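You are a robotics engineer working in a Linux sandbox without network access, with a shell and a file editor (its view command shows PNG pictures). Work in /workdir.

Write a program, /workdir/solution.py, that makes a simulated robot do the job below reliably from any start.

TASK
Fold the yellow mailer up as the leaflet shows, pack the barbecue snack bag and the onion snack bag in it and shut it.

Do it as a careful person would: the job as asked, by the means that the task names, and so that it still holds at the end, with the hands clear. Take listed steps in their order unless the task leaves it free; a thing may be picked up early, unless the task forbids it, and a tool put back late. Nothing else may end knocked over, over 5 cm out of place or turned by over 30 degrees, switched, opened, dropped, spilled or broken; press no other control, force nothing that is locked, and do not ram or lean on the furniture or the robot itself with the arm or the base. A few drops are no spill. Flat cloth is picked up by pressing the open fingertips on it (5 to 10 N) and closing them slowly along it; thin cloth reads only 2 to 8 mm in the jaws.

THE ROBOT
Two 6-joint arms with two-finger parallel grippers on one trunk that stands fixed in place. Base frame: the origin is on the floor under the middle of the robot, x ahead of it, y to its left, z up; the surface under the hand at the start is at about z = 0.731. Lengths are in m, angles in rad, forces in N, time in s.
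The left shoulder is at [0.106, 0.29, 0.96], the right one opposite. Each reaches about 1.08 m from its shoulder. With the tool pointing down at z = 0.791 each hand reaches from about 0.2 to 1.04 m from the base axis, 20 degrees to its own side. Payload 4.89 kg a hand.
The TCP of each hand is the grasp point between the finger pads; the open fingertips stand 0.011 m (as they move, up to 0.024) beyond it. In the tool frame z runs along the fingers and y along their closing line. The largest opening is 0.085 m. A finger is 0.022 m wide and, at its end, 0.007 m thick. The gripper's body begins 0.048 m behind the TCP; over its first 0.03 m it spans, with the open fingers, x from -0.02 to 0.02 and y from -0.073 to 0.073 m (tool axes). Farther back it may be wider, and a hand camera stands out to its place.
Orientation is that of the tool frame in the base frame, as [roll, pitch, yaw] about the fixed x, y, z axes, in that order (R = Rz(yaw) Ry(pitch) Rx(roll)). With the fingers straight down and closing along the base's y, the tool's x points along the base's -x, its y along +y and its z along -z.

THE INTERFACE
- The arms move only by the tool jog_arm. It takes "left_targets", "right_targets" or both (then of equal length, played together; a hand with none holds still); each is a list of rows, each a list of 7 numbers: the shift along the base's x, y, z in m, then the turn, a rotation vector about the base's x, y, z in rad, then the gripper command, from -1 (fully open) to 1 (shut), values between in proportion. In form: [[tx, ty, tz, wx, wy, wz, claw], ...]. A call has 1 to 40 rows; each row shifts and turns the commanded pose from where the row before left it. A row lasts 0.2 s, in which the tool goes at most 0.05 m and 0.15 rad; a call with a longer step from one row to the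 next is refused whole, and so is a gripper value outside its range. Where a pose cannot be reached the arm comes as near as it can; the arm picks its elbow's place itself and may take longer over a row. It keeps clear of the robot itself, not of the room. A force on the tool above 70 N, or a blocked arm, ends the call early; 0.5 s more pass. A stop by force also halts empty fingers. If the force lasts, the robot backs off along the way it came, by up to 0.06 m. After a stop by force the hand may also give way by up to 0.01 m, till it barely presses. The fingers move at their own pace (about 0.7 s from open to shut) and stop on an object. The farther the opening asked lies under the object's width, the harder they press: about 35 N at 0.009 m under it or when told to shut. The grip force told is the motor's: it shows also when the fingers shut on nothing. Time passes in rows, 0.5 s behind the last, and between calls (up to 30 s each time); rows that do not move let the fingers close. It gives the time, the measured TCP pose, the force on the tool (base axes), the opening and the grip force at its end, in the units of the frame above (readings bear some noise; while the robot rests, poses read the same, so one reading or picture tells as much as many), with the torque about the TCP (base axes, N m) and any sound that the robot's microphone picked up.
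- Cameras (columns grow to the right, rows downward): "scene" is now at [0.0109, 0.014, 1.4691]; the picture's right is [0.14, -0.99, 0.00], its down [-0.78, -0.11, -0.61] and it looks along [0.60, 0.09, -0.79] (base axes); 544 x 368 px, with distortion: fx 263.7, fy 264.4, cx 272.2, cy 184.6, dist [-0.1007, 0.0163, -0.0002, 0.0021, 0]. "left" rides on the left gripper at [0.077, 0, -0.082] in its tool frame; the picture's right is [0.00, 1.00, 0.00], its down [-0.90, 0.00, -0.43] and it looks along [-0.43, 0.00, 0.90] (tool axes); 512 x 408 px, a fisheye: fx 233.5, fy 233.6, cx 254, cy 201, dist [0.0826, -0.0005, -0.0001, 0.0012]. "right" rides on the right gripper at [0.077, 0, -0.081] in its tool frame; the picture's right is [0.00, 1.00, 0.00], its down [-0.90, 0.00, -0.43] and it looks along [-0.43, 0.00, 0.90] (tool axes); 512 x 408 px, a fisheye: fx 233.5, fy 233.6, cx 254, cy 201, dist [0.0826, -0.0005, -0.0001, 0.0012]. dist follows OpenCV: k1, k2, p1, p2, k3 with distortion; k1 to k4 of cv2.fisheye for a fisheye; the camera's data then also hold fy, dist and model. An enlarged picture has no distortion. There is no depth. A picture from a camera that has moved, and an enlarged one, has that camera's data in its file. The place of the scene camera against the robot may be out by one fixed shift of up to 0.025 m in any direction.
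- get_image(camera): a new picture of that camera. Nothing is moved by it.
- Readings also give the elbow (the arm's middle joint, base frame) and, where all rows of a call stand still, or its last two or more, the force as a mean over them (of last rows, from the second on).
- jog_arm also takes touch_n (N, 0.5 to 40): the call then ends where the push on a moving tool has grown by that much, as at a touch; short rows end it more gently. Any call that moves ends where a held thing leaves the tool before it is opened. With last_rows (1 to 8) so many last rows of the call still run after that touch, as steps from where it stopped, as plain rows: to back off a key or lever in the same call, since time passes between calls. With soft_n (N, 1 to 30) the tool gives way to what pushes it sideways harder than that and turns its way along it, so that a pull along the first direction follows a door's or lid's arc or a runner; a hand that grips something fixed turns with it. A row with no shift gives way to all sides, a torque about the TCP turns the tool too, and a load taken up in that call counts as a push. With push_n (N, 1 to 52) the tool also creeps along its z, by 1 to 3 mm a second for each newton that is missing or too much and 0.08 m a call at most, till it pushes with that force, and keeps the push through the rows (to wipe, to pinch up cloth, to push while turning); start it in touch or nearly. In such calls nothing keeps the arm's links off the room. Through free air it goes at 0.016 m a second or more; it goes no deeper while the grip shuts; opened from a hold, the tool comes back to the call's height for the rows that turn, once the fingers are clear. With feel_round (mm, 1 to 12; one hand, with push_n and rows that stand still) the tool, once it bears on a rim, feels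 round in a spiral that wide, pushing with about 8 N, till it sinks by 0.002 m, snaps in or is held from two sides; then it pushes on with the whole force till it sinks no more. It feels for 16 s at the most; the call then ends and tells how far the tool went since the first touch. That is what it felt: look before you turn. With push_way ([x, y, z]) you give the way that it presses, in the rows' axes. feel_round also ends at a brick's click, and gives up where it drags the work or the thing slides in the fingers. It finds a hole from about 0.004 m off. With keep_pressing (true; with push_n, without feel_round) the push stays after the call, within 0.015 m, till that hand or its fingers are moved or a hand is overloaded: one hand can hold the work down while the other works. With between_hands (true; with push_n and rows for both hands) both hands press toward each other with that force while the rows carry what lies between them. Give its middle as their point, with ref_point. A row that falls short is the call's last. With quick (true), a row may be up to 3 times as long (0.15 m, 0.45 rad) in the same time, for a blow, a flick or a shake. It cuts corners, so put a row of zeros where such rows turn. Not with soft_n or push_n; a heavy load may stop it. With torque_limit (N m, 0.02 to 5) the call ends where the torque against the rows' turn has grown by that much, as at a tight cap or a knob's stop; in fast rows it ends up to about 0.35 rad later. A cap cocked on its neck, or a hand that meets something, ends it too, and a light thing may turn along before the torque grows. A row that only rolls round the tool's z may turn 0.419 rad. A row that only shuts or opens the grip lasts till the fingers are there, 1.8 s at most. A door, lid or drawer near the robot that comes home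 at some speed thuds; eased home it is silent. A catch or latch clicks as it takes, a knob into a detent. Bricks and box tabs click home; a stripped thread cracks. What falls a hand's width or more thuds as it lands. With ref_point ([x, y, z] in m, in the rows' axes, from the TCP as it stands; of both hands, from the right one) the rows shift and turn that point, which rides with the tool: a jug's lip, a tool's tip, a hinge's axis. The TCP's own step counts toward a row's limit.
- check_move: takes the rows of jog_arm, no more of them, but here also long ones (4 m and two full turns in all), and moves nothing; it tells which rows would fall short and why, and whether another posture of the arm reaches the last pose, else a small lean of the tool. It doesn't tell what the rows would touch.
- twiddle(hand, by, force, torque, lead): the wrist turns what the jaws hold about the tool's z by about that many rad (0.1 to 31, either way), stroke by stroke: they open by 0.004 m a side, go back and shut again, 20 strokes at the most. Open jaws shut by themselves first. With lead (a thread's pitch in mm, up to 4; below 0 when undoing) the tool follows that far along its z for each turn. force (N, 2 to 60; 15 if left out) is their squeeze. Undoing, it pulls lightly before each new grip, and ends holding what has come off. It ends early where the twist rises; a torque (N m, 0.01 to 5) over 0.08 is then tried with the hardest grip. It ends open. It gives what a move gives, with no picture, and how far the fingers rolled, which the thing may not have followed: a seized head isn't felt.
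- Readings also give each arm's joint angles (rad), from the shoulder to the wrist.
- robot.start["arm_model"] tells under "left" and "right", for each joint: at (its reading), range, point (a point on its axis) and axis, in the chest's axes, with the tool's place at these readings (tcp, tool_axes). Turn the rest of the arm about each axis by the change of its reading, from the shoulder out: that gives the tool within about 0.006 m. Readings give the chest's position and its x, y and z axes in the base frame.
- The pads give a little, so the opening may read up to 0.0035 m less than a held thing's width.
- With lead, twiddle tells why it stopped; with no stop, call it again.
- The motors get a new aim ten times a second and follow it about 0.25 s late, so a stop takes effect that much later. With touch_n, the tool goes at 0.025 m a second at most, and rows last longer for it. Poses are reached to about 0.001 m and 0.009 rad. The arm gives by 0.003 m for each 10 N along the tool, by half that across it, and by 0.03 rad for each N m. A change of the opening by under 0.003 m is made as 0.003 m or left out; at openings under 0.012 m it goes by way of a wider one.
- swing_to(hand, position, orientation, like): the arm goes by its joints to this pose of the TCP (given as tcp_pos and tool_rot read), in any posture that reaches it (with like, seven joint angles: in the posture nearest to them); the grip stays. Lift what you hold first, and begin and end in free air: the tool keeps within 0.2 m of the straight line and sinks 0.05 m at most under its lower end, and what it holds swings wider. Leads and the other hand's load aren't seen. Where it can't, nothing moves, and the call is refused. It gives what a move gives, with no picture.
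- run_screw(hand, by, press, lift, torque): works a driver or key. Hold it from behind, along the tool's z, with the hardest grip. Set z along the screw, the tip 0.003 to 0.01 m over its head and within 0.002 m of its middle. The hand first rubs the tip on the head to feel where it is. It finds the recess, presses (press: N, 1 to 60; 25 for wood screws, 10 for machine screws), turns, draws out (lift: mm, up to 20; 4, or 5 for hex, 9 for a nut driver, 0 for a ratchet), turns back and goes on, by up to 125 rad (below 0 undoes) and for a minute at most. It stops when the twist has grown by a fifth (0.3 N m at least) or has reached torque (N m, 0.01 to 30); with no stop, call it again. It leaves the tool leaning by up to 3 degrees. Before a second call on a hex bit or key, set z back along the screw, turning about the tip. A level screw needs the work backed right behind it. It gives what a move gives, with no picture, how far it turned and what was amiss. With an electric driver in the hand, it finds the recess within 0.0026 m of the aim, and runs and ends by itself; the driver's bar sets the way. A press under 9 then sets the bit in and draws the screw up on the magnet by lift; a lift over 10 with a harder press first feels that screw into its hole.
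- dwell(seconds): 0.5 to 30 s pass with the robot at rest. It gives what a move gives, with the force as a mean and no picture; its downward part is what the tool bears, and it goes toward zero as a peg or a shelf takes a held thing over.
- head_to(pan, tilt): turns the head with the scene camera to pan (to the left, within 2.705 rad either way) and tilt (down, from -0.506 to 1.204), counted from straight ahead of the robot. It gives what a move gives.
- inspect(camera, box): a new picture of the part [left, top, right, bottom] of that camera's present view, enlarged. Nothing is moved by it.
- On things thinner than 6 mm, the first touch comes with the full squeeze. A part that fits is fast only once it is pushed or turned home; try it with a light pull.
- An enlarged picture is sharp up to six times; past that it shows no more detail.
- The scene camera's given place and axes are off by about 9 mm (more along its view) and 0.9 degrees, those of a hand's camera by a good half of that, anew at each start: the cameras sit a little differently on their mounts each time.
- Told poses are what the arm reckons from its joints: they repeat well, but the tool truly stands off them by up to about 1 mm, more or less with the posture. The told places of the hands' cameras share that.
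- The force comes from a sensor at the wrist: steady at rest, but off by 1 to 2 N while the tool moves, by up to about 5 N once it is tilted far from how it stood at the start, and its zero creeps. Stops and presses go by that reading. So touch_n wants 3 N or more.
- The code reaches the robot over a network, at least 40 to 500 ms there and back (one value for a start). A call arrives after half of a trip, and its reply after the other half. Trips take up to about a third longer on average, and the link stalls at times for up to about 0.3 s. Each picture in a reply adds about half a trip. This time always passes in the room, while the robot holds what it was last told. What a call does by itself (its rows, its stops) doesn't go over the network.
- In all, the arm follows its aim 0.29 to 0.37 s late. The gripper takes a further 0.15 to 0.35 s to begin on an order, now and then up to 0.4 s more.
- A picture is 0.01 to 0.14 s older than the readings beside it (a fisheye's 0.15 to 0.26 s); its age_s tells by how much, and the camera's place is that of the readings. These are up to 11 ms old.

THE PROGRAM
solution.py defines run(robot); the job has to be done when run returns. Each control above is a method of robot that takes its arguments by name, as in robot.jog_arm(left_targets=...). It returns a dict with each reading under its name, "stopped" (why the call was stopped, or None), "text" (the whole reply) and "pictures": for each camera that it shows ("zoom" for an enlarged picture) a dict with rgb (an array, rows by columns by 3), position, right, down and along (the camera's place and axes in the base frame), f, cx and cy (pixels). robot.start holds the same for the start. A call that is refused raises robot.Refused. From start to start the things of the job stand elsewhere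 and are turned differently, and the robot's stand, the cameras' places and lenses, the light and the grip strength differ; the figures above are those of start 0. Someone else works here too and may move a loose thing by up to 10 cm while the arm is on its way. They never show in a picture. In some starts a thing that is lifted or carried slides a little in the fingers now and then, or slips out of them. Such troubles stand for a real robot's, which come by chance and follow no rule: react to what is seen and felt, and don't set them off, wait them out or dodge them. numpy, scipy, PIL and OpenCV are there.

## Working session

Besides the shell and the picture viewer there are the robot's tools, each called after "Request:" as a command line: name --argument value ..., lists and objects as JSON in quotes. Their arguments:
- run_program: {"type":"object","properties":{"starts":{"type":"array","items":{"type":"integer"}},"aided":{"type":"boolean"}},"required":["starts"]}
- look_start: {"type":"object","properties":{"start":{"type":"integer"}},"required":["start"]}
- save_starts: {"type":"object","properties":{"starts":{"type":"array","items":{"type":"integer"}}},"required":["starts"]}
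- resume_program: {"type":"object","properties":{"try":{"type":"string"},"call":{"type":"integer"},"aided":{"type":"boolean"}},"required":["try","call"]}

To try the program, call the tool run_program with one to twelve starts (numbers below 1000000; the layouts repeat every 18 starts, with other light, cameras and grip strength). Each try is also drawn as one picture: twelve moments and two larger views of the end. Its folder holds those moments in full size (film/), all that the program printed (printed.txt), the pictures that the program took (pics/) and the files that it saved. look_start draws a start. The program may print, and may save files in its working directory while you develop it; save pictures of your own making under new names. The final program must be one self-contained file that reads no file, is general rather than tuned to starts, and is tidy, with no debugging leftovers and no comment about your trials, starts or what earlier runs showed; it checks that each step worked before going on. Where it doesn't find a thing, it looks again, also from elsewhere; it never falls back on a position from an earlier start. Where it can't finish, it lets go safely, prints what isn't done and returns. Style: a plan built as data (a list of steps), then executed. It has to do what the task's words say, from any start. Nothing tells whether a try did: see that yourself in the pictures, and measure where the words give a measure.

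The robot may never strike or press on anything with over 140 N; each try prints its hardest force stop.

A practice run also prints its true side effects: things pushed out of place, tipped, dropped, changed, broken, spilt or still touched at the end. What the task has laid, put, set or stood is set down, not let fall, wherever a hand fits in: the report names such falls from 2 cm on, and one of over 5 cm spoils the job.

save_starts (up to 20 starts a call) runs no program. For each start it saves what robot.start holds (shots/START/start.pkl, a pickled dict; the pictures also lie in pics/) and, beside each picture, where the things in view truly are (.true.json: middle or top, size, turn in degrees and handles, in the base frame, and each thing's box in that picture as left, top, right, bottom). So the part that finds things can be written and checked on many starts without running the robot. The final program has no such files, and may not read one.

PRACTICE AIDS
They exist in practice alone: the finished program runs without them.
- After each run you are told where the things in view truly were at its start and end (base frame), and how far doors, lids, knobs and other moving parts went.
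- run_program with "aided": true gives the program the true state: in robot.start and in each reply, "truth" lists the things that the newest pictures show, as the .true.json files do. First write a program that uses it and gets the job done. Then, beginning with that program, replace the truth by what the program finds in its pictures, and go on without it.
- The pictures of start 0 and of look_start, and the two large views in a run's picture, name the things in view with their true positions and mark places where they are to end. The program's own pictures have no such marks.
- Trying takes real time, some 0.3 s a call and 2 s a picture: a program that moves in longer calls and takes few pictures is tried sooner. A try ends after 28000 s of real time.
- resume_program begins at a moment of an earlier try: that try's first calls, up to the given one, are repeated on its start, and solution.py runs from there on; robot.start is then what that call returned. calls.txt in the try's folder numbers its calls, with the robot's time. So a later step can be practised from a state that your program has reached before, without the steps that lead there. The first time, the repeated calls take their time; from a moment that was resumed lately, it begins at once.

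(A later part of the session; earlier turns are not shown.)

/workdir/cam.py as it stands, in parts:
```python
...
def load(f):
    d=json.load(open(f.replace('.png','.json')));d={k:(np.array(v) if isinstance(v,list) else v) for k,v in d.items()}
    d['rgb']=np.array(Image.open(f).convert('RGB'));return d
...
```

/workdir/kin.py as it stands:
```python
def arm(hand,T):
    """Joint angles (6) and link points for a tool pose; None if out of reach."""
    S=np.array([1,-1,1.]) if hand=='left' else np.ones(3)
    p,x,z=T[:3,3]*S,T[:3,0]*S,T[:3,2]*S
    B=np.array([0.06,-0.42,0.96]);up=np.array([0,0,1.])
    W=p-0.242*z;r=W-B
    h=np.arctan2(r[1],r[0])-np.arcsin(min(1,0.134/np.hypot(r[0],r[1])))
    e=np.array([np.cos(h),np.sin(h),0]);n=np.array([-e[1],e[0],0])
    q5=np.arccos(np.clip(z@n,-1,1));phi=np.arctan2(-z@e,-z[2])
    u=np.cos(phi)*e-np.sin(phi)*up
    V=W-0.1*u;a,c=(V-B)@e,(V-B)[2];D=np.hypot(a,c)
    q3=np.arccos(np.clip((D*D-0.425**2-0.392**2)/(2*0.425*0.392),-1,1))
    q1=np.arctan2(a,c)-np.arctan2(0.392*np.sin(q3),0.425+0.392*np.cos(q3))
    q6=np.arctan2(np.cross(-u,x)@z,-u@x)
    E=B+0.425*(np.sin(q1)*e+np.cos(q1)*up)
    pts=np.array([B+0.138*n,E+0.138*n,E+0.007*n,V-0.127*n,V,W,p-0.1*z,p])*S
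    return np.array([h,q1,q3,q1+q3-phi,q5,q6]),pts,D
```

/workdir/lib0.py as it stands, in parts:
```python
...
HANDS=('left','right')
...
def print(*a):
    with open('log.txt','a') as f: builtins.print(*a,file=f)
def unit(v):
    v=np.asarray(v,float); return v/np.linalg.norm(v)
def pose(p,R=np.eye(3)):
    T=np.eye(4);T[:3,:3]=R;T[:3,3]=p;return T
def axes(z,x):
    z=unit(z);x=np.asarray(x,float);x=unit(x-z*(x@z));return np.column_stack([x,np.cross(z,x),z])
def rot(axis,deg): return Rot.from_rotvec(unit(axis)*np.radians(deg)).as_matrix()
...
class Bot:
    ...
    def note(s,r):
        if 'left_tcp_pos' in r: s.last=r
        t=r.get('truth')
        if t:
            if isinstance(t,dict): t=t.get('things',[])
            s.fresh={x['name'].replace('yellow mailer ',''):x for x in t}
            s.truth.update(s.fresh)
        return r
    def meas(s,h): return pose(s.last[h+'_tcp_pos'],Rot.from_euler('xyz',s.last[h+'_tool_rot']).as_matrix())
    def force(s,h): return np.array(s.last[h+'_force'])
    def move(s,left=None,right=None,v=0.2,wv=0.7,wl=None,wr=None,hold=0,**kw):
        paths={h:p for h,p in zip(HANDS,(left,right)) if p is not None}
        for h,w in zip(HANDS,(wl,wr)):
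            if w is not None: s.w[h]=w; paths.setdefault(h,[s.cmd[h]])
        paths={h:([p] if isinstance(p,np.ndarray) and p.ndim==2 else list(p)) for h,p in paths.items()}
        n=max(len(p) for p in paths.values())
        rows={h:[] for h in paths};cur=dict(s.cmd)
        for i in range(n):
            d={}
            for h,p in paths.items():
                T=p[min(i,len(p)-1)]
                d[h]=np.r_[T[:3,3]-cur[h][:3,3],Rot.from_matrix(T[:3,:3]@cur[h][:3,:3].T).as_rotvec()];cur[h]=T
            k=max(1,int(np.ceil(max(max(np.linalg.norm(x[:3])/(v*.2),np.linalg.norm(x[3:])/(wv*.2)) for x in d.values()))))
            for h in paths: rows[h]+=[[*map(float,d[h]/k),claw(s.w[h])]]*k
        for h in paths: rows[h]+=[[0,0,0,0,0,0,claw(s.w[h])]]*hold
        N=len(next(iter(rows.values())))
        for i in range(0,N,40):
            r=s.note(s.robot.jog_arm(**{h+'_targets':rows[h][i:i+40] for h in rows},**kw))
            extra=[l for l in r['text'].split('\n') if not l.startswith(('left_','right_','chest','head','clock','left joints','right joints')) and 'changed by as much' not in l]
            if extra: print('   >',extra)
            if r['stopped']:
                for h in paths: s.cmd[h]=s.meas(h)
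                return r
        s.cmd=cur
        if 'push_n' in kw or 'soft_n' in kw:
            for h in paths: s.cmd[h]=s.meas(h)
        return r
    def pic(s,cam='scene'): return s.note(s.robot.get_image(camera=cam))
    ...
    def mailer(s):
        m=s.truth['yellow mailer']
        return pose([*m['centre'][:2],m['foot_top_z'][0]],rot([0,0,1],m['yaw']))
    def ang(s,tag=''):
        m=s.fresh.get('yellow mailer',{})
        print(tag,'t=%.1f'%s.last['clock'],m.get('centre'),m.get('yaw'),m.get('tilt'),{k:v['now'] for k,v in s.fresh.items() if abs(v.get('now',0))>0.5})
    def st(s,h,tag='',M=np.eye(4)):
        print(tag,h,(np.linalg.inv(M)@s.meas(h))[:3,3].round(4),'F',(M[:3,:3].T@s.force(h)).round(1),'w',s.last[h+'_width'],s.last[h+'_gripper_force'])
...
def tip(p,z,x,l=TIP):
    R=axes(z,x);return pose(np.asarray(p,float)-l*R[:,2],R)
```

View /workdir/pics/m.png

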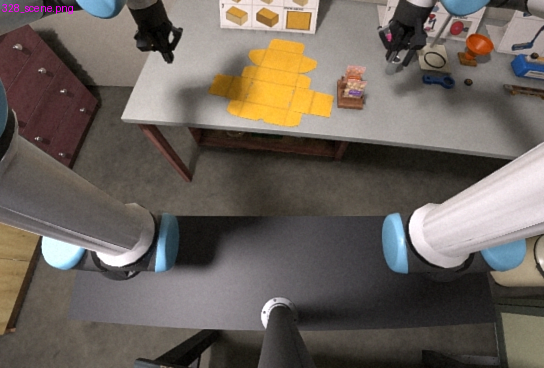

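```bash
cd /workdir; python3 - <<'E'
s=open('lib0.py').read()
s=s.replace("            if r['stopped']:\n","            if 'out of reach' in r['text']: raise RuntimeError('reach')\n            if r['stopped']:\n")
s=s.replace("                for h in paths: s.cmd[h]=s.meas(h)\n                return r","                for h in HANDS: s.cmd[h]=s.meas(h)\n                return r")
open('lib0.py','w').write(s)
E
cat > e6.py <<'E'
import pickle
def run(robot):
    b=Bot(robot);rng=np.random.default_rng(0);out=[]
    b.move(left=pose([0.6,0.1,0.85],axes([0,0,-1],[-1,0,0])),right=pose([0.55,-0.3,1.0],axes([0,0,-1],[-1,0,0])),wl=0,wr=0)
    def row(A,B):return [*map(float,B[:3,3]-A[:3,3]),*map(float,Rot.from_matrix(B[:3,:3]@A[:3,:3].T).as_rotvec()),1]
    def rnd(mx,c=0,sp=np.pi):
        t=np.radians(rng.uniform(0,mx));a=c+rng.uniform(-sp,sp)
        z=[np.sin(t)*np.cos(a),np.sin(t)*np.sin(a),-np.cos(t)]
        return rot(z,rng.uniform(-100,100))@axes(z,[-1,0,0])
    for j in range(12):
        c=np.array([0.6,0.1,0.87]);Lp=pose(c,rnd(50,-np.pi/2,1.5));b.move(left=Lp)
        for i in range(15):
            a=rng.uniform(-0.9,0.9)
            R=rnd(50,np.pi/2,1.5);p=c+rng.uniform(-0.03,0.03,3)
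            A=pose(p-0.3*np.array([np.sin(a),np.cos(a),0]),R);B=pose(p,R)
            r=robot.check_move(right_targets=[row(b.cmd['right'],A),row(A,B)])
            out.append((Lp,A,B,r['text']))
    pickle.dump(out,open('probe.pkl','wb'))
    M=b.mailer()
    d=lambda v:pose(M[:3,:3]@np.array(v,float))
    L=lambda p:M@tip(p,[0,0,-1],[0,-1,0])
    b.move(left=L([-0.17,0.08,0.1]),right=L([0.17,0.08,0.25]))
    b.move(left=L([-0.17,0.08,0.01]),right=L([0.17,0.08,0.01]))
    b.move(left=L([-0.17,0.08,-0.002]),right=L([0.17,0.08,-0.002]),v=0.02)
    b.move(left=L([-0.17,-0.0,-0.002]),right=L([0.17,-0.0,-0.002]),v=0.06);b.st('left','',M);b.st('right','',M);b.ang()
    b.move(left=L([-0.17,0,0.1]),right=L([0.17,0,0.1]))
    M=b.mailer()
    L=lambda p:M@tip(np.add(p,[-0.05,0.03,0.0]),[0.57,0,-0.82],[-1,0,0],0.024)
    Q=lambda p:M@tip(p,[-0.3,0.65,-0.7],[1,0,0])
    b.move(left=L([0,0,0.02]),right=Q([0.06,-0.15,0.05]),wr=0,wl=0.0)
    b.move(left=L([0,0,-0.01]),touch_n=4,v=0.01);b.st('left','touch',M)
    b.move(left=pose([0,0,-0.006])@b.cmd['left']);b.st('left','pin',M)
    b.move(right=[Q([0.06,-0.15,-0.02]),Q([0.06,-0.127,-0.02])],v=0.08);b.st('right','under',M)
    b.pic('right');b.ang()
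    for a in (20,40,60,75,90,105,120):
        arc=[Q([0.06,-0.127,-0.02]),Q([0.06,-0.122,0.012])]+[Q([0.06,-0.056-0.055*np.cos(t),0.055*np.sin(t)]) for t in np.radians(np.linspace(13,max(13,a-10),5))]
        if a>70:arc=arc[1:]
        b.move(right=arc,v=0.08,hold=3);b.st('right',a,M);b.ang()
        b.move(right=arc[::-1],v=0.08,hold=3);b.st('right','off',M);b.ang()
    b.note(robot.dwell(seconds=15));b.ang()
    b.pic();b.ang()
E
cat lib0.py kin.py e6.py > solution.py
```

```text
(no output)
```

Request:
run_program --starts '[13]' --aided true

```text
start 13: the program crashed; ended at 69 s after 202 calls; force stops 0; side effects: order is still touched; picture: runs/012_start13/film.png
truly, at the start (base frame, m): yellow mailer middle [0.649, 0.031, 0.727], turned -105.0 degrees; barbecue snack bag middle [0.675, -0.269, 0.793], turned 85.0 degrees; yellow mailer inside top [0.653, 0.03, 0.728], turned -105.0 degrees; onion snack bag middle [0.609, -0.263, 0.793], turned 85.0 degrees; bag spout middle [0.771, -0.448, 0.759], turned -96.0 degrees; yellow mailer left front ear middle [0.589, 0.158, 0.727], turned to -0.0 degrees (shut 90.0, open 0.0); yellow mailer front wall middle [0.561, 0.054, 0.727], turned to 0.0 degrees (shut 90.0, open 0.0); wooden bag holder middle [0.642, -0.266, 0.75], turned 85.0 degrees; spacer sleeve middle [0.818, -0.523, 0.794], turned -96.0 degrees; yellow mailer left outer wall middle [0.68, 0.149, 0.727], turned to -0.0 degrees (shut 90.0, open 0.0); yellow mailer left wall top middle [0.689, 0.186, 0.727], turned to 0.0 degrees (shut 90.0, open 0.0); yellow mailer left inner wall middle [0.699, 0.222, 0.727], turned to 0.0 degrees (shut 90.0, open 0.0); yellow mailer right front ear middle [0.535, -0.051, 0.727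], turned to -0.0 degrees (shut 90.0, open 0.0); yellow mailer left back ear middle [0.764, 0.113, 0.727], turned to 0.0 degrees (shut 90.0, open 0.0); yellow mailer right inner wall middle [0.599, -0.161, 0.727], turned to 0.0 degrees (shut 90.0, open 0.0); yellow mailer back wall middle [0.738, 0.008, 0.727], turned to -0.0 degrees (shut 90.0, open 0.0)
truly, at the end (base frame, m): yellow mailer middle [0.587, 0.048, 0.727], turned -105.0 degrees; barbecue snack bag middle [0.675, -0.269, 0.793], turned 85.0 degrees; yellow mailer inside top [0.59, 0.047, 0.728], turned -105.0 degrees; onion snack bag middle [0.609, -0.263, 0.793], turned 85.0 degrees; yellow mailer left outer wall middle [0.618, 0.166, 0.727], turned to 0.0 degrees (shut 90.0, open 0.0); yellow mailer left back ear middle [0.702, 0.129, 0.728], turned to 0.0 degrees (shut 90.0, open 0.0); yellow mailer right front ear middle [0.471, -0.033, 0.728], turned to 0.0 degrees (shut 90.0, open 0.0); yellow mailer back wall middle [0.675, 0.024, 0.727], turned to 0.0 degrees (shut 90.0, open 0.0); yellow mailer front wall middle [0.498, 0.072, 0.728], turned to -0.0 degrees (shut 90.0, open 0.0); yellow mailer left wall top middle [0.628, 0.203, 0.728], turned to 0.0 degrees (shut 90.0, open 0.0); yellow mailer left front ear middle [0.528, 0.176, 0.728], turned to 0.0 degrees (shut 90.0, open 0.0); yellow mailer left inner wall middle [0.638, 0.239, 0.728], turned to 0.0 degrees (shut 90.0, open 0.0); yellow mailer left lid wing middle [0.791, 0.101, 0.728], turned to 0.0 degrees (shut 90.0, open 0.0); yellow mailer lid middle [0.763, 0.0, 0.727], turned to 0.0 degrees (shut 90.0, open 0.0); yellow mailer right outer wall middle [0.555, -0.07, 0.728], turned to -0.0 degrees (shut 90.0, open 0.0); yellow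 mailer right back ear middle [0.646, -0.08, 0.728], turned to 0.0 degrees (shut 90.0, open 0.0)
truly, parts that move: yellow mailer left front ear turns from 90 (shut) to 0 (open) degrees: -0 at the start, -0 to -0 on the way, 0 at the end; yellow mailer front wall turns from 90 (shut) to 0 (open) degrees: 0 at the start, 0 to 0 on the way, -0 at the end; yellow mailer left outer wall turns from 90 (shut) to 0 (open) degrees: -0 at the start, -0 to -0 on the way, 0 at the end; yellow mailer left wall top turns from 90 (shut) to 0 (open) degrees: 0 at the start, 0 to 0 on the way, 0 at the end; yellow mailer left inner wall turns from 90 (shut) to 0 (open) degrees: 0 at the start, 0 to 0 on the way, 0 at the end; yellow mailer right front ear turns from 90 (shut) to 0 (open) degrees: -0 at the start, -0 to -0 on the way, 0 at the end; yellow mailer left back ear turns from 90 (shut) to 0 (open) degrees: 0 at the start, 0 to 0 on the way, 0 at the end; yellow mailer right inner wall turns from 90 (shut) to 0 (open) degrees: 0 at the start, 0 to 0 on the way, 0 at the end
Traceback (most recent call last):
  File "solution.py", line 124, in run
    b.move(right=[Q([0.06,-0.15,-0.02]),Q([0.06,-0.127,-0.02])],v=0.08);b.st('right','under',M)
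    ~~~~~~^^^^^^^^^^^^^^^^^^^^^^^^^^^^^^^^^^^^^^^^^^^^^^^^^^^^^^^^^^^^^
  File "solution.py", line 54, in move
    if 'out of reach' in r['text']: raise RuntimeError('reach')
                                    ^^^^^^^^^^^^^^^^^^^^^^^^^^^
RuntimeError: reach
```

```bash
cd /workdir; d=$(ls -d runs/* | tail -1); cat $d/log.txt | cut -c1-200
```

```text
 left [-0.1698  0.0004  0.0238] F [0.6 1.6 2.1] w 0.0 16.8
 right [0.1701 0.0008 0.0243] F [0.  3.3 5.1] w 0.0 16.5
 t=58.5 [0.588, 0.048, 0.728] -105.0 0 {}
touch left [-0.0632  0.0312  0.0269] F [ 0.   0.7 -0.1] w 0.0 11.1
pin left [-0.0633  0.0312  0.0265] F [ 0.4 -3.2 13.2] w 0.0 11.0
   > ["right hand out of reach, approached as far as the arm can: row 4 (row 4: the arm would meet the robot's body; short by 0.011 m and 0.0 rad)"]
```

```bash
cd /workdir; cat > e7.py <<'E'
def run(robot):
    b=Bot(robot);M=b.mailer();b.w={'left':0,'right':0}
    Q=lambda p:M@tip(p,[-0.3,0.42,-0.85],[1,0,0])
    b.move(right=[Q([0.06,-0.15,0.04]),Q([0.06,-0.15,-0.025]),Q([0.06,-0.127,-0.025])],v=0.08);b.st('right','under',M)
    b.pic('right');b.ang()
    for a in (20,40,60,75,90,105,120):
        arc=[Q([0.06,-0.135,-0.02]),Q([0.06,-0.126,-0.02]),Q([0.06,-0.118,0.005])]
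        if a>20:
            arc+=[M@tip([0.06,-0.056-0.055*np.cos(t),0.055*np.sin(t)],[-0.3,0.42+0.25*t,-0.85+0.15*t],[1,0,0]) for t in np.radians(np.linspace(13,max(13,a-10),5))]
        if a>70:arc=arc[2:]
        b.move(right=arc,v=0.08,hold=3);b.st('right',a,M);b.ang()
        b.move(right=arc[::-1],v=0.08,hold=3);b.st('right','off',M);b.ang()
    b.note(robot.dwell(seconds=15));b.ang()
    b.pic();b.ang()
E
cat lib0.py kin.py e7.py > solution.py
```

```text
(no output)
```

Request:
resume_program --try "012_start13" --call 201 --aided true

```text
start 13: the program ran to its end; ended at 127 s after 18 calls; force stops 0; side effects: order is still touched; picture: runs/013_start13/film.png
truly, at the start (base frame, m): yellow mailer middle [0.649, 0.031, 0.727], turned -105.0 degrees; barbecue snack bag middle [0.675, -0.269, 0.793], turned 85.0 degrees; yellow mailer inside top [0.653, 0.03, 0.728], turned -105.0 degrees; onion snack bag middle [0.609, -0.263, 0.793], turned 85.0 degrees; bag spout middle [0.771, -0.448, 0.759], turned -96.0 degrees; yellow mailer left front ear middle [0.589, 0.158, 0.727], turned to -0.0 degrees (shut 90.0, open 0.0); yellow mailer front wall middle [0.561, 0.054, 0.727], turned to 0.0 degrees (shut 90.0, open 0.0); wooden bag holder middle [0.642, -0.266, 0.75], turned 85.0 degrees; spacer sleeve middle [0.818, -0.523, 0.794], turned -96.0 degrees; yellow mailer left outer wall middle [0.68, 0.149, 0.727], turned to -0.0 degrees (shut 90.0, open 0.0); yellow mailer left wall top middle [0.689, 0.186, 0.727], turned to 0.0 degrees (shut 90.0, open 0.0); yellow mailer left inner wall middle [0.699, 0.222, 0.727], turned to 0.0 degrees (shut 90.0, open 0.0); yellow mailer right front ear middle [0.535, -0.051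, 0.727], turned to -0.0 degrees (shut 90.0, open 0.0); yellow mailer left back ear middle [0.764, 0.113, 0.727], turned to 0.0 degrees (shut 90.0, open 0.0); yellow mailer right inner wall middle [0.599, -0.161, 0.727], turned to 0.0 degrees (shut 90.0, open 0.0); yellow mailer back wall middle [0.738, 0.008, 0.727], turned to -0.0 degrees (shut 90.0, open 0.0)
truly, at the end (base frame, m): yellow mailer middle [0.595, 0.043, 0.727], turned -99.0 degrees; barbecue snack bag middle [0.675, -0.269, 0.793], turned 85.0 degrees; yellow mailer inside top [0.599, 0.043, 0.728], turned -99.0 degrees; onion snack bag middle [0.609, -0.263, 0.793], turned 85.0 degrees; yellow mailer left outer wall middle [0.614, 0.164, 0.727], turned to 0.0 degrees (shut 90.0, open 0.0); yellow mailer left back ear middle [0.701, 0.136, 0.728], turned to 0.0 degrees (shut 90.0, open 0.0); yellow mailer front wall middle [0.517, 0.056, 0.755], turned to 50.2 degrees (shut 90.0, open 0.0); yellow mailer right front ear middle [0.5, -0.051, 0.754], turned to -0.0 degrees (shut 90.0, open 0.0); yellow mailer back wall middle [0.686, 0.028, 0.727], turned to 0.0 degrees (shut 90.0, open 0.0); yellow mailer left wall top middle [0.621, 0.202, 0.728], turned to -0.0 degrees (shut 90.0, open 0.0); yellow mailer left front ear middle [0.535, 0.163, 0.754], turned to 0.0 degrees (shut 90.0, open 0.0); yellow mailer left inner wall middle [0.627, 0.239, 0.728], turned to 0.0 degrees (shut 90.0, open 0.0); yellow mailer left lid wing middle [0.792, 0.117, 0.728], turned to 0.0 degrees (shut 90.0, open 0.0); yellow mailer right outer wall middle [0.575, -0.077, 0.727], turned to -0.0 degrees (shut 90.0, open 0.0); yellow mailer lid middle [0.775, 0.014, 0.727], turned to -0.0 degrees (shut 90.0, open 0.0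); yellow mailer right wall top middle [0.569, -0.115, 0.727], turned to 0.0 degrees (shut 90.0, open 0.0)
truly, parts that move: yellow mailer left front ear turns from 90 (shut) to 0 (open) degrees: -0 at the start, -0 to -0 on the way, 0 at the end; yellow mailer front wall turns from 90 (shut) to 0 (open) degrees: 0 at the start, 0 to 99.4 on the way, 50.2 at the end; yellow mailer left outer wall turns from 90 (shut) to 0 (open) degrees: -0 at the start, -0 to -0 on the way, 0 at the end; yellow mailer left wall top turns from 90 (shut) to 0 (open) degrees: 0 at the start, 0 to 0 on the way, -0 at the end; yellow mailer left inner wall turns from 90 (shut) to 0 (open) degrees: 0 at the start, 0 to 0 on the way, 0 at the end; yellow mailer right front ear turns from 90 (shut) to 0 (open) degrees: -0 at the start, -0 to -0 on the way, -0 at the end; yellow mailer left back ear turns from 90 (shut) to 0 (open) degrees: 0 at the start, 0 to 0 on the way, 0 at the end; yellow mailer right inner wall turns from 90 (shut) to 0 (open) degrees: 0 at the start, 0 to 0 on the way, 0 at the end
```

```bash
cd /workdir; d=$(ls -d runs/* | tail -1); cat $d/log.txt | cut -c1-200
```

```text
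under right [ 0.0678 -0.1375 -0.0043] F [ 1.1 -3.3 -1.3] w 0.0 16.1
 t=69.8 [0.588, 0.048, 0.727] -104.0 0 {'front wall': 0.7}
20 right [ 0.068  -0.1287  0.0248] F [ 1.8 -3.7 -1.8] w 0.0 15.6
 t=72.1 [0.592, 0.045, 0.727] -102.0 0 {'front wall': 20.2}
off right [ 0.0675 -0.145   0.0005] F [ 0.4 -0.4 -1.1] w 0.0 16.0
 t=74.3 [0.592, 0.045, 0.727] -102.0 0 {'front wall': 6.4}
40 right [ 0.0669 -0.1165  0.0459] F [ 0.  -1.6 -2.9] w 0.0 16.3
 t=77.4 [0.595, 0.044, 0.727] -100.0 0 {'front wall': 38.3}
off right [ 0.0677 -0.1449  0.0004] F [-0.1 -0.1 -0.9] w 0.0 16.3
 t=80.6 [0.595, 0.044, 0.727] -100.0 0 {'front wall': 16.6}
60 right [ 0.0672 -0.1065  0.0592] F [ 0.5 -1.4 -2.6] w 0.0 15.6
 t=83.8 [0.595, 0.044, 0.727] -100.0 0 {'front wall': 51.0}
off right [ 0.0677 -0.1447  0.0004] F [ 0.3 -0.2 -1. ] w 0.0 16.6
 t=86.9 [0.595, 0.044, 0.727] -100.0 0 {'front wall': 23.4}
75 right [ 0.0669 -0.0959  0.066 ] F [-0.2 -1.8 -2.8] w 0.0 15.9
 t=89.7 [0.595, 0.043, 0.727] -99.0 0 {'front wall': 61.7}
off right [ 0.0674 -0.128   0.0255] F [ 0.2 -0.5 -1.2] w 0.0 16.3
 t=92.3 [0.595, 0.043, 0.727] -99.0 0 {'front wall': 29.2}
90 right [ 0.0669 -0.0835  0.0693] F [ 1.3 -1.5 -2.3] w 0.0 16.5
 t=94.8 [0.595, 0.043, 0.727] -99.0 0 {'front wall': 72.8}
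off right [ 0.0671 -0.1281  0.0256] F [ 0.4 -0.4 -0.9] w 0.0 16.9
 t=97.4 [0.595, 0.043, 0.727] -99.0 0 {'front wall': 35.2}
105 right [ 0.0666 -0.0706  0.0686] F [ 1.  -2.3 -1.8] w 0.0 16.7
 t=100.8 [0.595, 0.043, 0.727] -99.0 0 {'front wall': 84.6}
off right [ 0.0674 -0.1277  0.0257] F [ 0.1 -0.5 -1.2] w 0.0 16.7
 t=104.1 [0.595, 0.043, 0.727] -99.0 0 {'front wall': 41.9}
120 right [ 0.0669 -0.0571  0.0638] F [ 0.4 -2.6 -0.8] w 0.0 16.8
 t=107.5 [0.595, 0.043, 0.727] -99.0 0 {'front wall': 99.4}
off right [ 0.0669 -0.1277  0.0253] F [ 0.5 -0.3 -1.1] w 0.0 16.1
 t=110.9 [0.595, 0.043, 0.727] -99.0 0 {'front wall': 50.2}
 t=126.5 [0.595, 0.043, 0.727] -99.0 0 {'front wall': 50.2}
 t=126.5 [0.595, 0.043, 0.727] -99.0 0 {'front wall': 50.2}
```

```bash
cd /workdir; tail -2 runs/013_start13/calls.txt; cat > e7.py <<'E'
def run(robot):
    b=Bot(robot);M=b.mailer();b.w={'left':0,'right':0}
    L=lambda p:M@tip(p,[0.45,-0.35,-0.82],[-1,0,0],0.024)
    b.move(left=[L([-0.05,0.03,0.03]),L([-0.02,0.045,0.02])])
    b.move(left=L([-0.02,0.045,-0.01]),touch_n=4,v=0.01);b.st('left','touch',M)
    b.move(left=pose([0,0,-0.009])@b.cmd['left']);b.st('left','pin',M)
    Q=lambda a,r=0.052:M@tip([0.04,-0.056-r*np.cos(np.radians(a)),r*np.sin(np.radians(a))],[-0.5,0.45,-0.75],[1,0,0])
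    b.move(right=Q(25))
    for a in (105,120,135,150,162):
        arc=[Q(t) for t in np.linspace(35,a,8)]
        b.move(right=arc,v=0.08,hold=3);b.st('right',a,M);b.ang()
        f=np.linalg.norm(b.force('right'))
        b.move(right=arc[::-1],v=0.1,hold=1);b.ang('off')
        if f>10:break
    b.pic();b.ang()
    V=lambda a,r=0.06:M@tip([0.04,-0.056-r*np.cos(np.radians(a)),r*np.sin(np.radians(a))],[-0.5,0.0,-0.85],[1,0,0])
    b.move(right=[V(40,0.1),V(90,0.1),V(120,0.1),V(120)])
    for a in (80,60,45):
        arc=[V(t) for t in np.linspace(120,a,6)]
        b.move(right=arc,v=0.08,hold=3);b.st('right',a,M);b.ang()
        b.move(right=arc[::-1],v=0.1,hold=3);b.st('right','off',M);b.ang('off')
E
cat lib0.py kin.py e7.py > solution.py
```

```text
218 126.5 s dwell
219 126.5 s get_image
```

Request:
resume_program --try "013_start13" --call 219 --aided true

```text
start 13: the program ran to its end; ended at 175 s after 20 calls; force stops 0; side effects: order is still touched; picture: runs/014_start13/film.png
truly, at the start (base frame, m): yellow mailer middle [0.649, 0.031, 0.727], turned -105.0 degrees; barbecue snack bag middle [0.675, -0.269, 0.793], turned 85.0 degrees; yellow mailer inside top [0.653, 0.03, 0.728], turned -105.0 degrees; onion snack bag middle [0.609, -0.263, 0.793], turned 85.0 degrees; bag spout middle [0.771, -0.448, 0.759], turned -96.0 degrees; yellow mailer left front ear middle [0.589, 0.158, 0.727], turned to -0.0 degrees (shut 90.0, open 0.0); yellow mailer front wall middle [0.561, 0.054, 0.727], turned to 0.0 degrees (shut 90.0, open 0.0); wooden bag holder middle [0.642, -0.266, 0.75], turned 85.0 degrees; spacer sleeve middle [0.818, -0.523, 0.794], turned -96.0 degrees; yellow mailer left outer wall middle [0.68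, 0.149, 0.727], turned to -0.0 degrees (shut 90.0, open 0.0); yellow mailer left wall top middle [0.689, 0.186, 0.727], turned to 0.0 degrees (shut 90.0, open 0.0); yellow mailer left inner wall middle [0.699, 0.222, 0.727], turned to 0.0 degrees (shut 90.0, open 0.0); yellow mailer right front ear middle [0.535, -0.051, 0.727], turned to -0.0 degrees (shut 90.0, open 0.0); yellow mailer left back ear middle [0.764, 0.113, 0.727], turned to 0.0 degrees (shut 90.0, open 0.0); yellow mailer right inner wall middle [0.599, -0.161, 0.727], turned to 0.0 degrees (shut 90.0, open 0.0); yellow mailer back wall middle [0.738, 0.008, 0.727], turned to -0.0 degrees (shut 90.0, open 0.0)
truly, at the end (base frame, m): yellow mailer middle [0.597, 0.042, 0.727], turned -98.0 degrees; barbecue snack bag middle [0.675, -0.269, 0.793], turned 85.0 degrees; yellow mailer inside top [0.601, 0.042, 0.728], turned -98.0 degrees; yellow mailer back wall middle [0.688, 0.03, 0.728], turned to 0.0 degrees (shut 90.0, open 0.0); yellow mailer front wall middle [0.525, 0.052, 0.759], turned to 62.9 degrees (shut 90.0, open 0.0); yellow mailer right front ear middle [0.509, -0.055, 0.757], turned to -7.4 degrees (shut 90.0, open 0.0); yellow mailer left back ear middle [0.701, 0.138, 0.728], turned to 0.5 degrees (shut 90.0, open 0.0); yellow mailer right outer wall middle [0.581, -0.079, 0.728], turned to 0.1 degrees (shut 90.0, open 0.0); yellow mailer left outer wall middle [0.613, 0.163, 0.728], turned to 0.2 degrees (shut 90.0, open 0.0); yellow mailer right wall top middle [0.576, -0.117, 0.728], turned to 0.0 degrees (shut 90.0, open 0.0); yellow mailer lid middle [0.778, 0.018, 0.728], turned to -0.0 degrees (shut 90.0, open 0.0); yellow mailer left wall top middle [0.618, 0.201, 0.728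], turned to -0.0 degrees (shut 90.0, open 0.0); yellow mailer right back ear middle [0.672, -0.077, 0.728], turned to 0.1 degrees (shut 90.0, open 0.0); yellow mailer left front ear middle [0.538, 0.159, 0.757], turned to -7.4 degrees (shut 90.0, open 0.0); yellow mailer left lid wing middle [0.793, 0.122, 0.728], turned to 0.0 degrees (shut 90.0, open 0.0); yellow mailer right inner wall middle [0.571, -0.154, 0.728], turned to 0.0 degrees (shut 90.0, open 0.0)
truly, parts that move: yellow mailer left front ear turns from 90 (shut) to 0 (open) degrees: -0 at the start, -35.1 to -0 on the way, -7.4 at the end; yellow mailer front wall turns from 90 (shut) to 0 (open) degrees: 0 at the start, 0 to 153.1 on the way, 62.9 at the end; yellow mailer left outer wall turns from 90 (shut) to 0 (open) degrees: -0 at the start, -0 to 0.3 on the way, 0.2 at the end; yellow mailer left wall top turns from 90 (shut) to 0 (open) degrees: 0 at the start, 0 to 0 on the way, -0 at the end; yellow mailer left inner wall turns from 90 (shut) to 0 (open) degrees: 0 at the start, 0 to 0 on the way, 0 at the end; yellow mailer right front ear turns from 90 (shut) to 0 (open) degrees: -0 at the start, -35.1 to -0 on the way, -7.4 at the end; yellow mailer left back ear turns from 90 (shut) to 0 (open) degrees: 0 at the start, 0 to 0.5 on the way, 0.5 at the end; yellow mailer right inner wall turns from 90 (shut) to 0 (open) degrees: 0 at the start, 0 to 0 on the way, 0 at the end
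```

```bash
cd /workdir; d=$(ls -d runs/* | tail -1); cat $d/log.txt | cut -c1-200
```

```text
touch left [-0.0307  0.0516  0.0276] F [-0.   0.2  2.4] w 0.0 17.8
pin left [-0.0308  0.0518  0.0263] F [ 0.3 -4.4 21. ] w 0.0 16.9
105 right [ 0.0516 -0.0526  0.0686] F [-0.2 -1.7 -0.7] w 0.0 16.6
 t=136.5 [0.594, 0.043, 0.727] -99.0 0 {'front wall': 116.3}
off t=139.1 [0.594, 0.043, 0.727] -99.0 0 {'front wall': 59.9}
120 right [ 0.0518 -0.0407  0.0632] F [ 0.4 -1.5 -0.6] w 0.0 16.5
 t=142.1 [0.594, 0.043, 0.727] -99.0 0 {'front wall': 130.1}
off t=144.6 [0.594, 0.043, 0.727] -99.0 0 {'front wall': 68.0}
135 right [ 0.0518 -0.0299  0.0553] F [-0.8 -4.   1.2] w 0.0 16.3
 t=147.6 [0.595, 0.043, 0.727] -98.0 0 {'front wall': 142.8, 'right front ear': -9.1, 'left front ear': -9.1}
off t=150.1 [0.595, 0.043, 0.727] -98.0 0 {'front wall': 76.1, 'right front ear': -0.7, 'left front ear': -0.7}
150 right [ 0.0517 -0.0225  0.0467] F [ 2.1 -8.8  6.4] w 0.0 11.1
 t=153.1 [0.597, 0.042, 0.727] -98.0 0 {'right front ear': -35.1, 'front wall': 153.1, 'left front ear': -35.1}
off t=155.7 [0.597, 0.042, 0.727] -98.0 0 {'front wall': 83.2, 'right front ear': -16.5, 'left front ear': -16.5}
 t=155.7 [0.597, 0.042, 0.727] -98.0 0 {'front wall': 83.2, 'right front ear': -16.5, 'left front ear': -16.5}
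80 right [ 0.0527 -0.0656  0.0797] F [0.6 1.  0.6] w 0.0 16.4
 t=162.2 [0.597, 0.042, 0.729] -98.0 1 {'back wall': 1.2, 'front wall': 65.4, 'right front ear': -16.5, 'left front ear': -16.5}
off right [ 0.0525 -0.0259  0.0725] F [0.6 0.2 0. ] w 0.0 16.9
off t=164.7 [0.597, 0.042, 0.727] -98.0 0 {'front wall': 75.8, 'right front ear': -15.8, 'left front ear': -15.8}
60 right [ 0.0526 -0.0854  0.0727] F [0.4 1.5 0.2] w 0.0 16.0
 t=167.3 [0.597, 0.042, 0.728] -98.0 0 {'front wall': 49.4, 'right front ear': -4.2, 'left front ear': -4.2}
off right [ 0.0529 -0.0259  0.0724] F [ 0.7  0.2 -0.1] w 0.0 16.6
off t=169.9 [0.597, 0.042, 0.727] -98.0 0 {'front wall': 66.7, 'right front ear': -8.9, 'left front ear': -8.9}
45 right [ 0.0528 -0.0986  0.0631] F [-0.1  0.7  0.3] w 0.0 16.8
 t=172.4 [0.597, 0.042, 0.727] -98.0 0 {'front wall': 34.3, 'right front ear': -2.3, 'left front ear': -2.3}
off right [ 0.0527 -0.0265  0.0723] F [-0.1 -0.3 -0.2] w 0.0 16.1
off t=175.0 [0.597, 0.042, 0.727] -98.0 0 {'front wall': 62.9, 'right front ear': -7.4, 'left front ear': -7.4}
```

```bash
cd /workdir; cat > a2.py <<'E'
import pickle,re,collections
from lib0 import *
del print
exec(open('kin.py').read())
out=pickle.load(open('runs/012_start13/probe.pkl','rb'))
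names=['upper','elb','fore','w1','w2','tool','fing','cam']
def segs(h,T):
    q,p,D=arm(h,T);t=np.linspace(0,1,15)[:,None]
    S=[p[i]+(p[i+1]-p[i])*t for i in range(7)]
    a=(T@[0.03,0,-0.13,1])[:3];c=(T@[0.085,0,-0.097,1])[:3]
    return S+[a+(c-a)*t]
res=collections.defaultdict(list);free=collections.defaultdict(list)
for L,A,B,t in out:
    m=re.search(r"short: row 2 \(row 2: the arm would meet the other arm; short by ([\d.]+)",t)
    if 'row 1' in t: continue
    s=float(m[1]) if m else 0
    T=pose(B[:3,3]+unit(A[:3,3]-B[:3,3])*s,B[:3,:3])
    a,b=segs('left',L),segs('right',T)
    D=np.array([[np.linalg.norm(x[:,None]-y[None],axis=2).min() for y in b] for x in a])
    r=np.array([.06,.06,.05,.055,.055,.055,.02,.03])
    E=D-r[:,None]-r[None];i,j=np.unravel_index(E.argmin(),E.shape)
    (res if m else free)[tuple(sorted((names[i],names[j])))].append(round(D[i,j]*1000))
for k,v in res.items():print(k,sorted(v))
print('free',dict(free))
E
python3 a2.py
```

```text
('cam', 'tool') [4, 7, 15, 15, 16, 18, 19, 23, 42, 50]
('cam', 'fing') [2]
('tool', 'tool') [41, 41, 45, 45, 52, 59, 59, 62, 71]
free {('cam', 'tool'): [24, 43, 24, 10, 59, 19, 36, 3, 31, 26, 23, 46, 70, 16, 24, 41, 68, 52, 20, 49, 49, 31, 22, 65, 6, 26, 16, 50, 19, 53, 65, 67, 45, 38, 18, 21, 43, 33, 46, 52, 15, 17, 4, 14, 30, 56, 15], ('tool', 'tool'): [86, 48, 81, 102, 74, 67, 62, 78, 77, 84, 53, 88, 53, 75, 59, 74, 90, 93, 88, 97, 79, 63, 57, 43, 78, 80, 56, 63, 60, 67, 102, 57, 79, 80, 38, 44, 58, 55, 88, 99, 73, 46, 97, 61], ('fing', 'fing'): [6, 2, 29, 13, 27, 18, 11, 17, 30, 8, 34, 27, 13, 3, 28, 12, 10, 10, 5, 23, 9, 13, 13, 25, 37, 29, 25, 24, 19, 31, 28, 43, 15, 5, 22, 5, 42, 39, 7, 8, 32, 14, 17, 13, 10, 32, 37, 38, 31, 23, 32, 32, 19, 12, 25, 39, 16, 18, 11], ('cam', 'cam'): [40, 39, 44, 2, 2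, 38, 19, 15]}
```

```bash
cd /workdir; grep -n get_image runs/014_start13/calls.txt | tail -1; cat > e7.py <<'E'
def run(robot):
    b=Bot(robot);M=b.mailer();b.w={'left':0,'right':0}
    d=lambda v:pose(M[:3,:3]@np.array(v,float))
    L=lambda p:M@tip(p,[0,0,-1],[0,-1,0],0.011)
    Q=lambda p:M@tip(p,[0,0,-1],[1,0,0])
    b.move(left=d([0,0,0.1])@b.cmd['left'],right=d([0.05,0,0.1])@b.cmd['right'])
    b.move(right=[Q([0.2,0.1,0.17]),Q([0.1,0.26,0.1]),Q([0.1,0.26,0.008])])
    b.move(left=[L([0,0.035,0.1]),L([0,0.035,0.01])],wl=0.085)
    b.move(left=L([0,0.035,-0.01]),touch_n=4,v=0.01);b.st('left','touch',M)
    b.move(right=Q([0.1,0.26,-0.01]),touch_n=3,v=0.01);b.st('right','touch',M)
    b.move(left=pose([0,0,-0.012])@b.cmd['left']);b.st('left','pin',M)
    b.move(right=d([-0.014,0,0])@b.cmd['right'],v=0.03);b.st('right','near',M)
    way=list(map(float,-M[:3,0]))
    b.move(right=b.cmd['right'],hold=8,push_n=4,push_way=way);b.st('right','pushed',M);b.ang()
    T0=d([-0.001,0,0])@b.cmd['right'];r=0.204
    b.move(right=[d([0,-r*(1-np.cos(t)),r*np.sin(t)])@T0 for t in np.radians([0,2,5,10,15,20,25,30,35,40])],v=0.07,push_n=4,push_way=way)
    b.st('right','lifted',M);b.ang()
    b.pic('right')
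    b.move(right=d([0.02,0,0])@b.cmd['right']);b.ang('off')
    b.pic()
    c=np.array(robot.get_image(camera='scene')['pictures']['scene']['position'])
E
cat lib0.py kin.py e7.py > solution.py
```

```text
232:232 155.7 s get_image
```

Request:
resume_program --try "014_start13" --call 232 --aided true

```text
start 13: the program ran to its end; ended at 180 s after 13 calls; force stops 0; side effects: order is still touched; picture: runs/015_start13/film.png
truly, at the start (base frame, m): yellow mailer middle [0.649, 0.031, 0.727], turned -105.0 degrees; barbecue snack bag middle [0.675, -0.269, 0.793], turned 85.0 degrees; yellow mailer inside top [0.653, 0.03, 0.728], turned -105.0 degrees; onion snack bag middle [0.609, -0.263, 0.793], turned 85.0 degrees; bag spout middle [0.771, -0.448, 0.759], turned -96.0 degrees; yellow mailer left front ear middle [0.589, 0.158, 0.727], turned to -0.0 degrees (shut 90.0, open 0.0); yellow mailer front wall middle [0.561, 0.054, 0.727], turned to 0.0 degrees (shut 90.0, open 0.0); wooden bag holder middle [0.642, -0.266, 0.75], turned 85.0 degrees; spacer sleeve middle [0.818, -0.523, 0.794], turned -96.0 degrees; yellow mailer left outer wall middle [0.68, 0.149, 0.727], turned to -0.0 degrees (shut 90.0, open 0.0); yellow mailer left wall top middle [0.689, 0.186, 0.727], turned to 0.0 degrees (shut 90.0, open 0.0); yellow mailer left inner wall middle [0.699, 0.222, 0.727], turned to 0.0 degrees (shut 90.0, open 0.0); yellow mailer right front ear middle [0.535, -0.051, 0.727], turned to -0.0 degrees (shut 90.0, open 0.0); yellow mailer left back ear middle [0.764, 0.113, 0.727], turned to 0.0 degrees (shut 90.0, open 0.0); yellow mailer right inner wall middle [0.599, -0.161, 0.727], turned to 0.0 degrees (shut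 90.0, open 0.0); yellow mailer back wall middle [0.738, 0.008, 0.727], turned to -0.0 degrees (shut 90.0, open 0.0)
truly, at the end (base frame, m): yellow mailer middle [0.597, 0.042, 0.727], turned -97.0 degrees; barbecue snack bag middle [0.675, -0.269, 0.793], turned 85.0 degrees; yellow mailer inside top [0.601, 0.041, 0.728], turned -97.0 degrees; onion snack bag middle [0.609, -0.263, 0.793], turned 85.0 degrees; yellow mailer back wall middle [0.689, 0.03, 0.728], turned to 0.3 degrees (shut 90.0, open 0.0); yellow mailer front wall middle [0.538, 0.049, 0.763], turned to 83.2 degrees (shut 90.0, open 0.0); yellow mailer right back ear middle [0.673, -0.077, 0.728], turned to 0.1 degrees (shut 90.0, open 0.0); yellow mailer left back ear middle [0.701, 0.138, 0.728], turned to 0.5 degrees (shut 90.0, open 0.0); yellow mailer right outer wall middle [0.582, -0.079, 0.728], turned to 0.1 degrees (shut 90.0, open 0.0); yellow mailer left outer wall middle [0.613, 0.163, 0.728], turned to 0.2 degrees (shut 90.0, open 0.0); yellow mailer right front ear middle [0.517, -0.056, 0.761], turned to -16.5 degrees (shut 90.0, open 0.0); yellow mailer lid middle [0.779, 0.019, 0.728], turned to -0.5 degrees (shut 90.0, open 0.0); yellow mailer left front ear middle [0.544, 0.157, 0.761], turned to -16.5 degrees (shut 90.0, open 0.0); yellow mailer right lid wing middle [0.766, -0.085, 0.728], turned to 0.7 degrees (shut 90.0, open 0.0); yellow mailer right wall top middle [0.577, -0.117, 0.728], turned to 0.0 degrees (shut 90.0, open 0.0); yellow mailer left wall top middle [0.617, 0.201, 0.728], turned to -0.0 degrees (shut 90.0, open 0.0)
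truly, parts that move: yellow mailer left front ear turns from 90 (shut) to 0 (open) degrees: -0 at the start, -35.1 to -0 on the way, -16.5 at the end; yellow mailer front wall turns from 90 (shut) to 0 (open) degrees: 0 at the start, 0 to 153.1 on the way, 83.2 at the end; yellow mailer left outer wall turns from 90 (shut) to 0 (open) degrees: -0 at the start, -0 to 0.3 on the way, 0.2 at the end; yellow mailer left wall top turns from 90 (shut) to 0 (open) degrees: 0 at the start, 0 to 0 on the way, -0 at the end; yellow mailer left inner wall turns from 90 (shut) to 0 (open) degrees: 0 at the start, 0 to 0 on the way, -0 at the end; yellow mailer right front ear turns from 90 (shut) to 0 (open) degrees: -0 at the start, -35.1 to -0 on the way, -16.5 at the end; yellow mailer left back ear turns from 90 (shut) to 0 (open) degrees: 0 at the start, 0 to 0.5 on the way, 0.5 at the end; yellow mailer right inner wall turns from 90 (shut) to 0 (open) degrees: 0 at the start, 0 to 0 on the way, 0 at the end
```

```bash
cd /workdir; d=$(ls -d runs/* | tail -1); cat $d/log.txt | cut -c1-300
```

```text
touch left [0.0013 0.0329 0.0128] F [ 0.  -0.1  0.6] w 0.0851 0.0
touch right [0.0997 0.2597 0.0244] F [0.5 0.2 1.4] w 0.0 16.3
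pin left [0.0015 0.033  0.0122] F [-2.8 -8.5 25.4] w 0.0857 1.3
near right [0.0861 0.2598 0.0244] F [0.7 0.3 0.2] w 0.0 16.7
pushed right [0.0818 0.2597 0.0243] F [ 3. -1.  2.] w 0.0 10.9
 t=174.5 [0.597, 0.042, 0.727] -98.0 0 {'front wall': 83.2, 'right front ear': -16.5, 'left front ear': -16.5}
lifted right [0.072  0.2117 0.1552] F [ 0.2  0.4 -0.2] w 0.0 15.8
 t=178.7 [0.597, 0.042, 0.727] -97.0 0 {'front wall': 83.2, 'right front ear': -16.5, 'left front ear': -16.5, 'right lid wing': 0.7, 'tuck flap': 0.9, 'left lid wing': 0.7}
off t=179.8 [0.597, 0.042, 0.727] -97.0 0 {'front wall': 83.2, 'right front ear': -16.5, 'left front ear': -16.5, 'right lid wing': 0.7}
```

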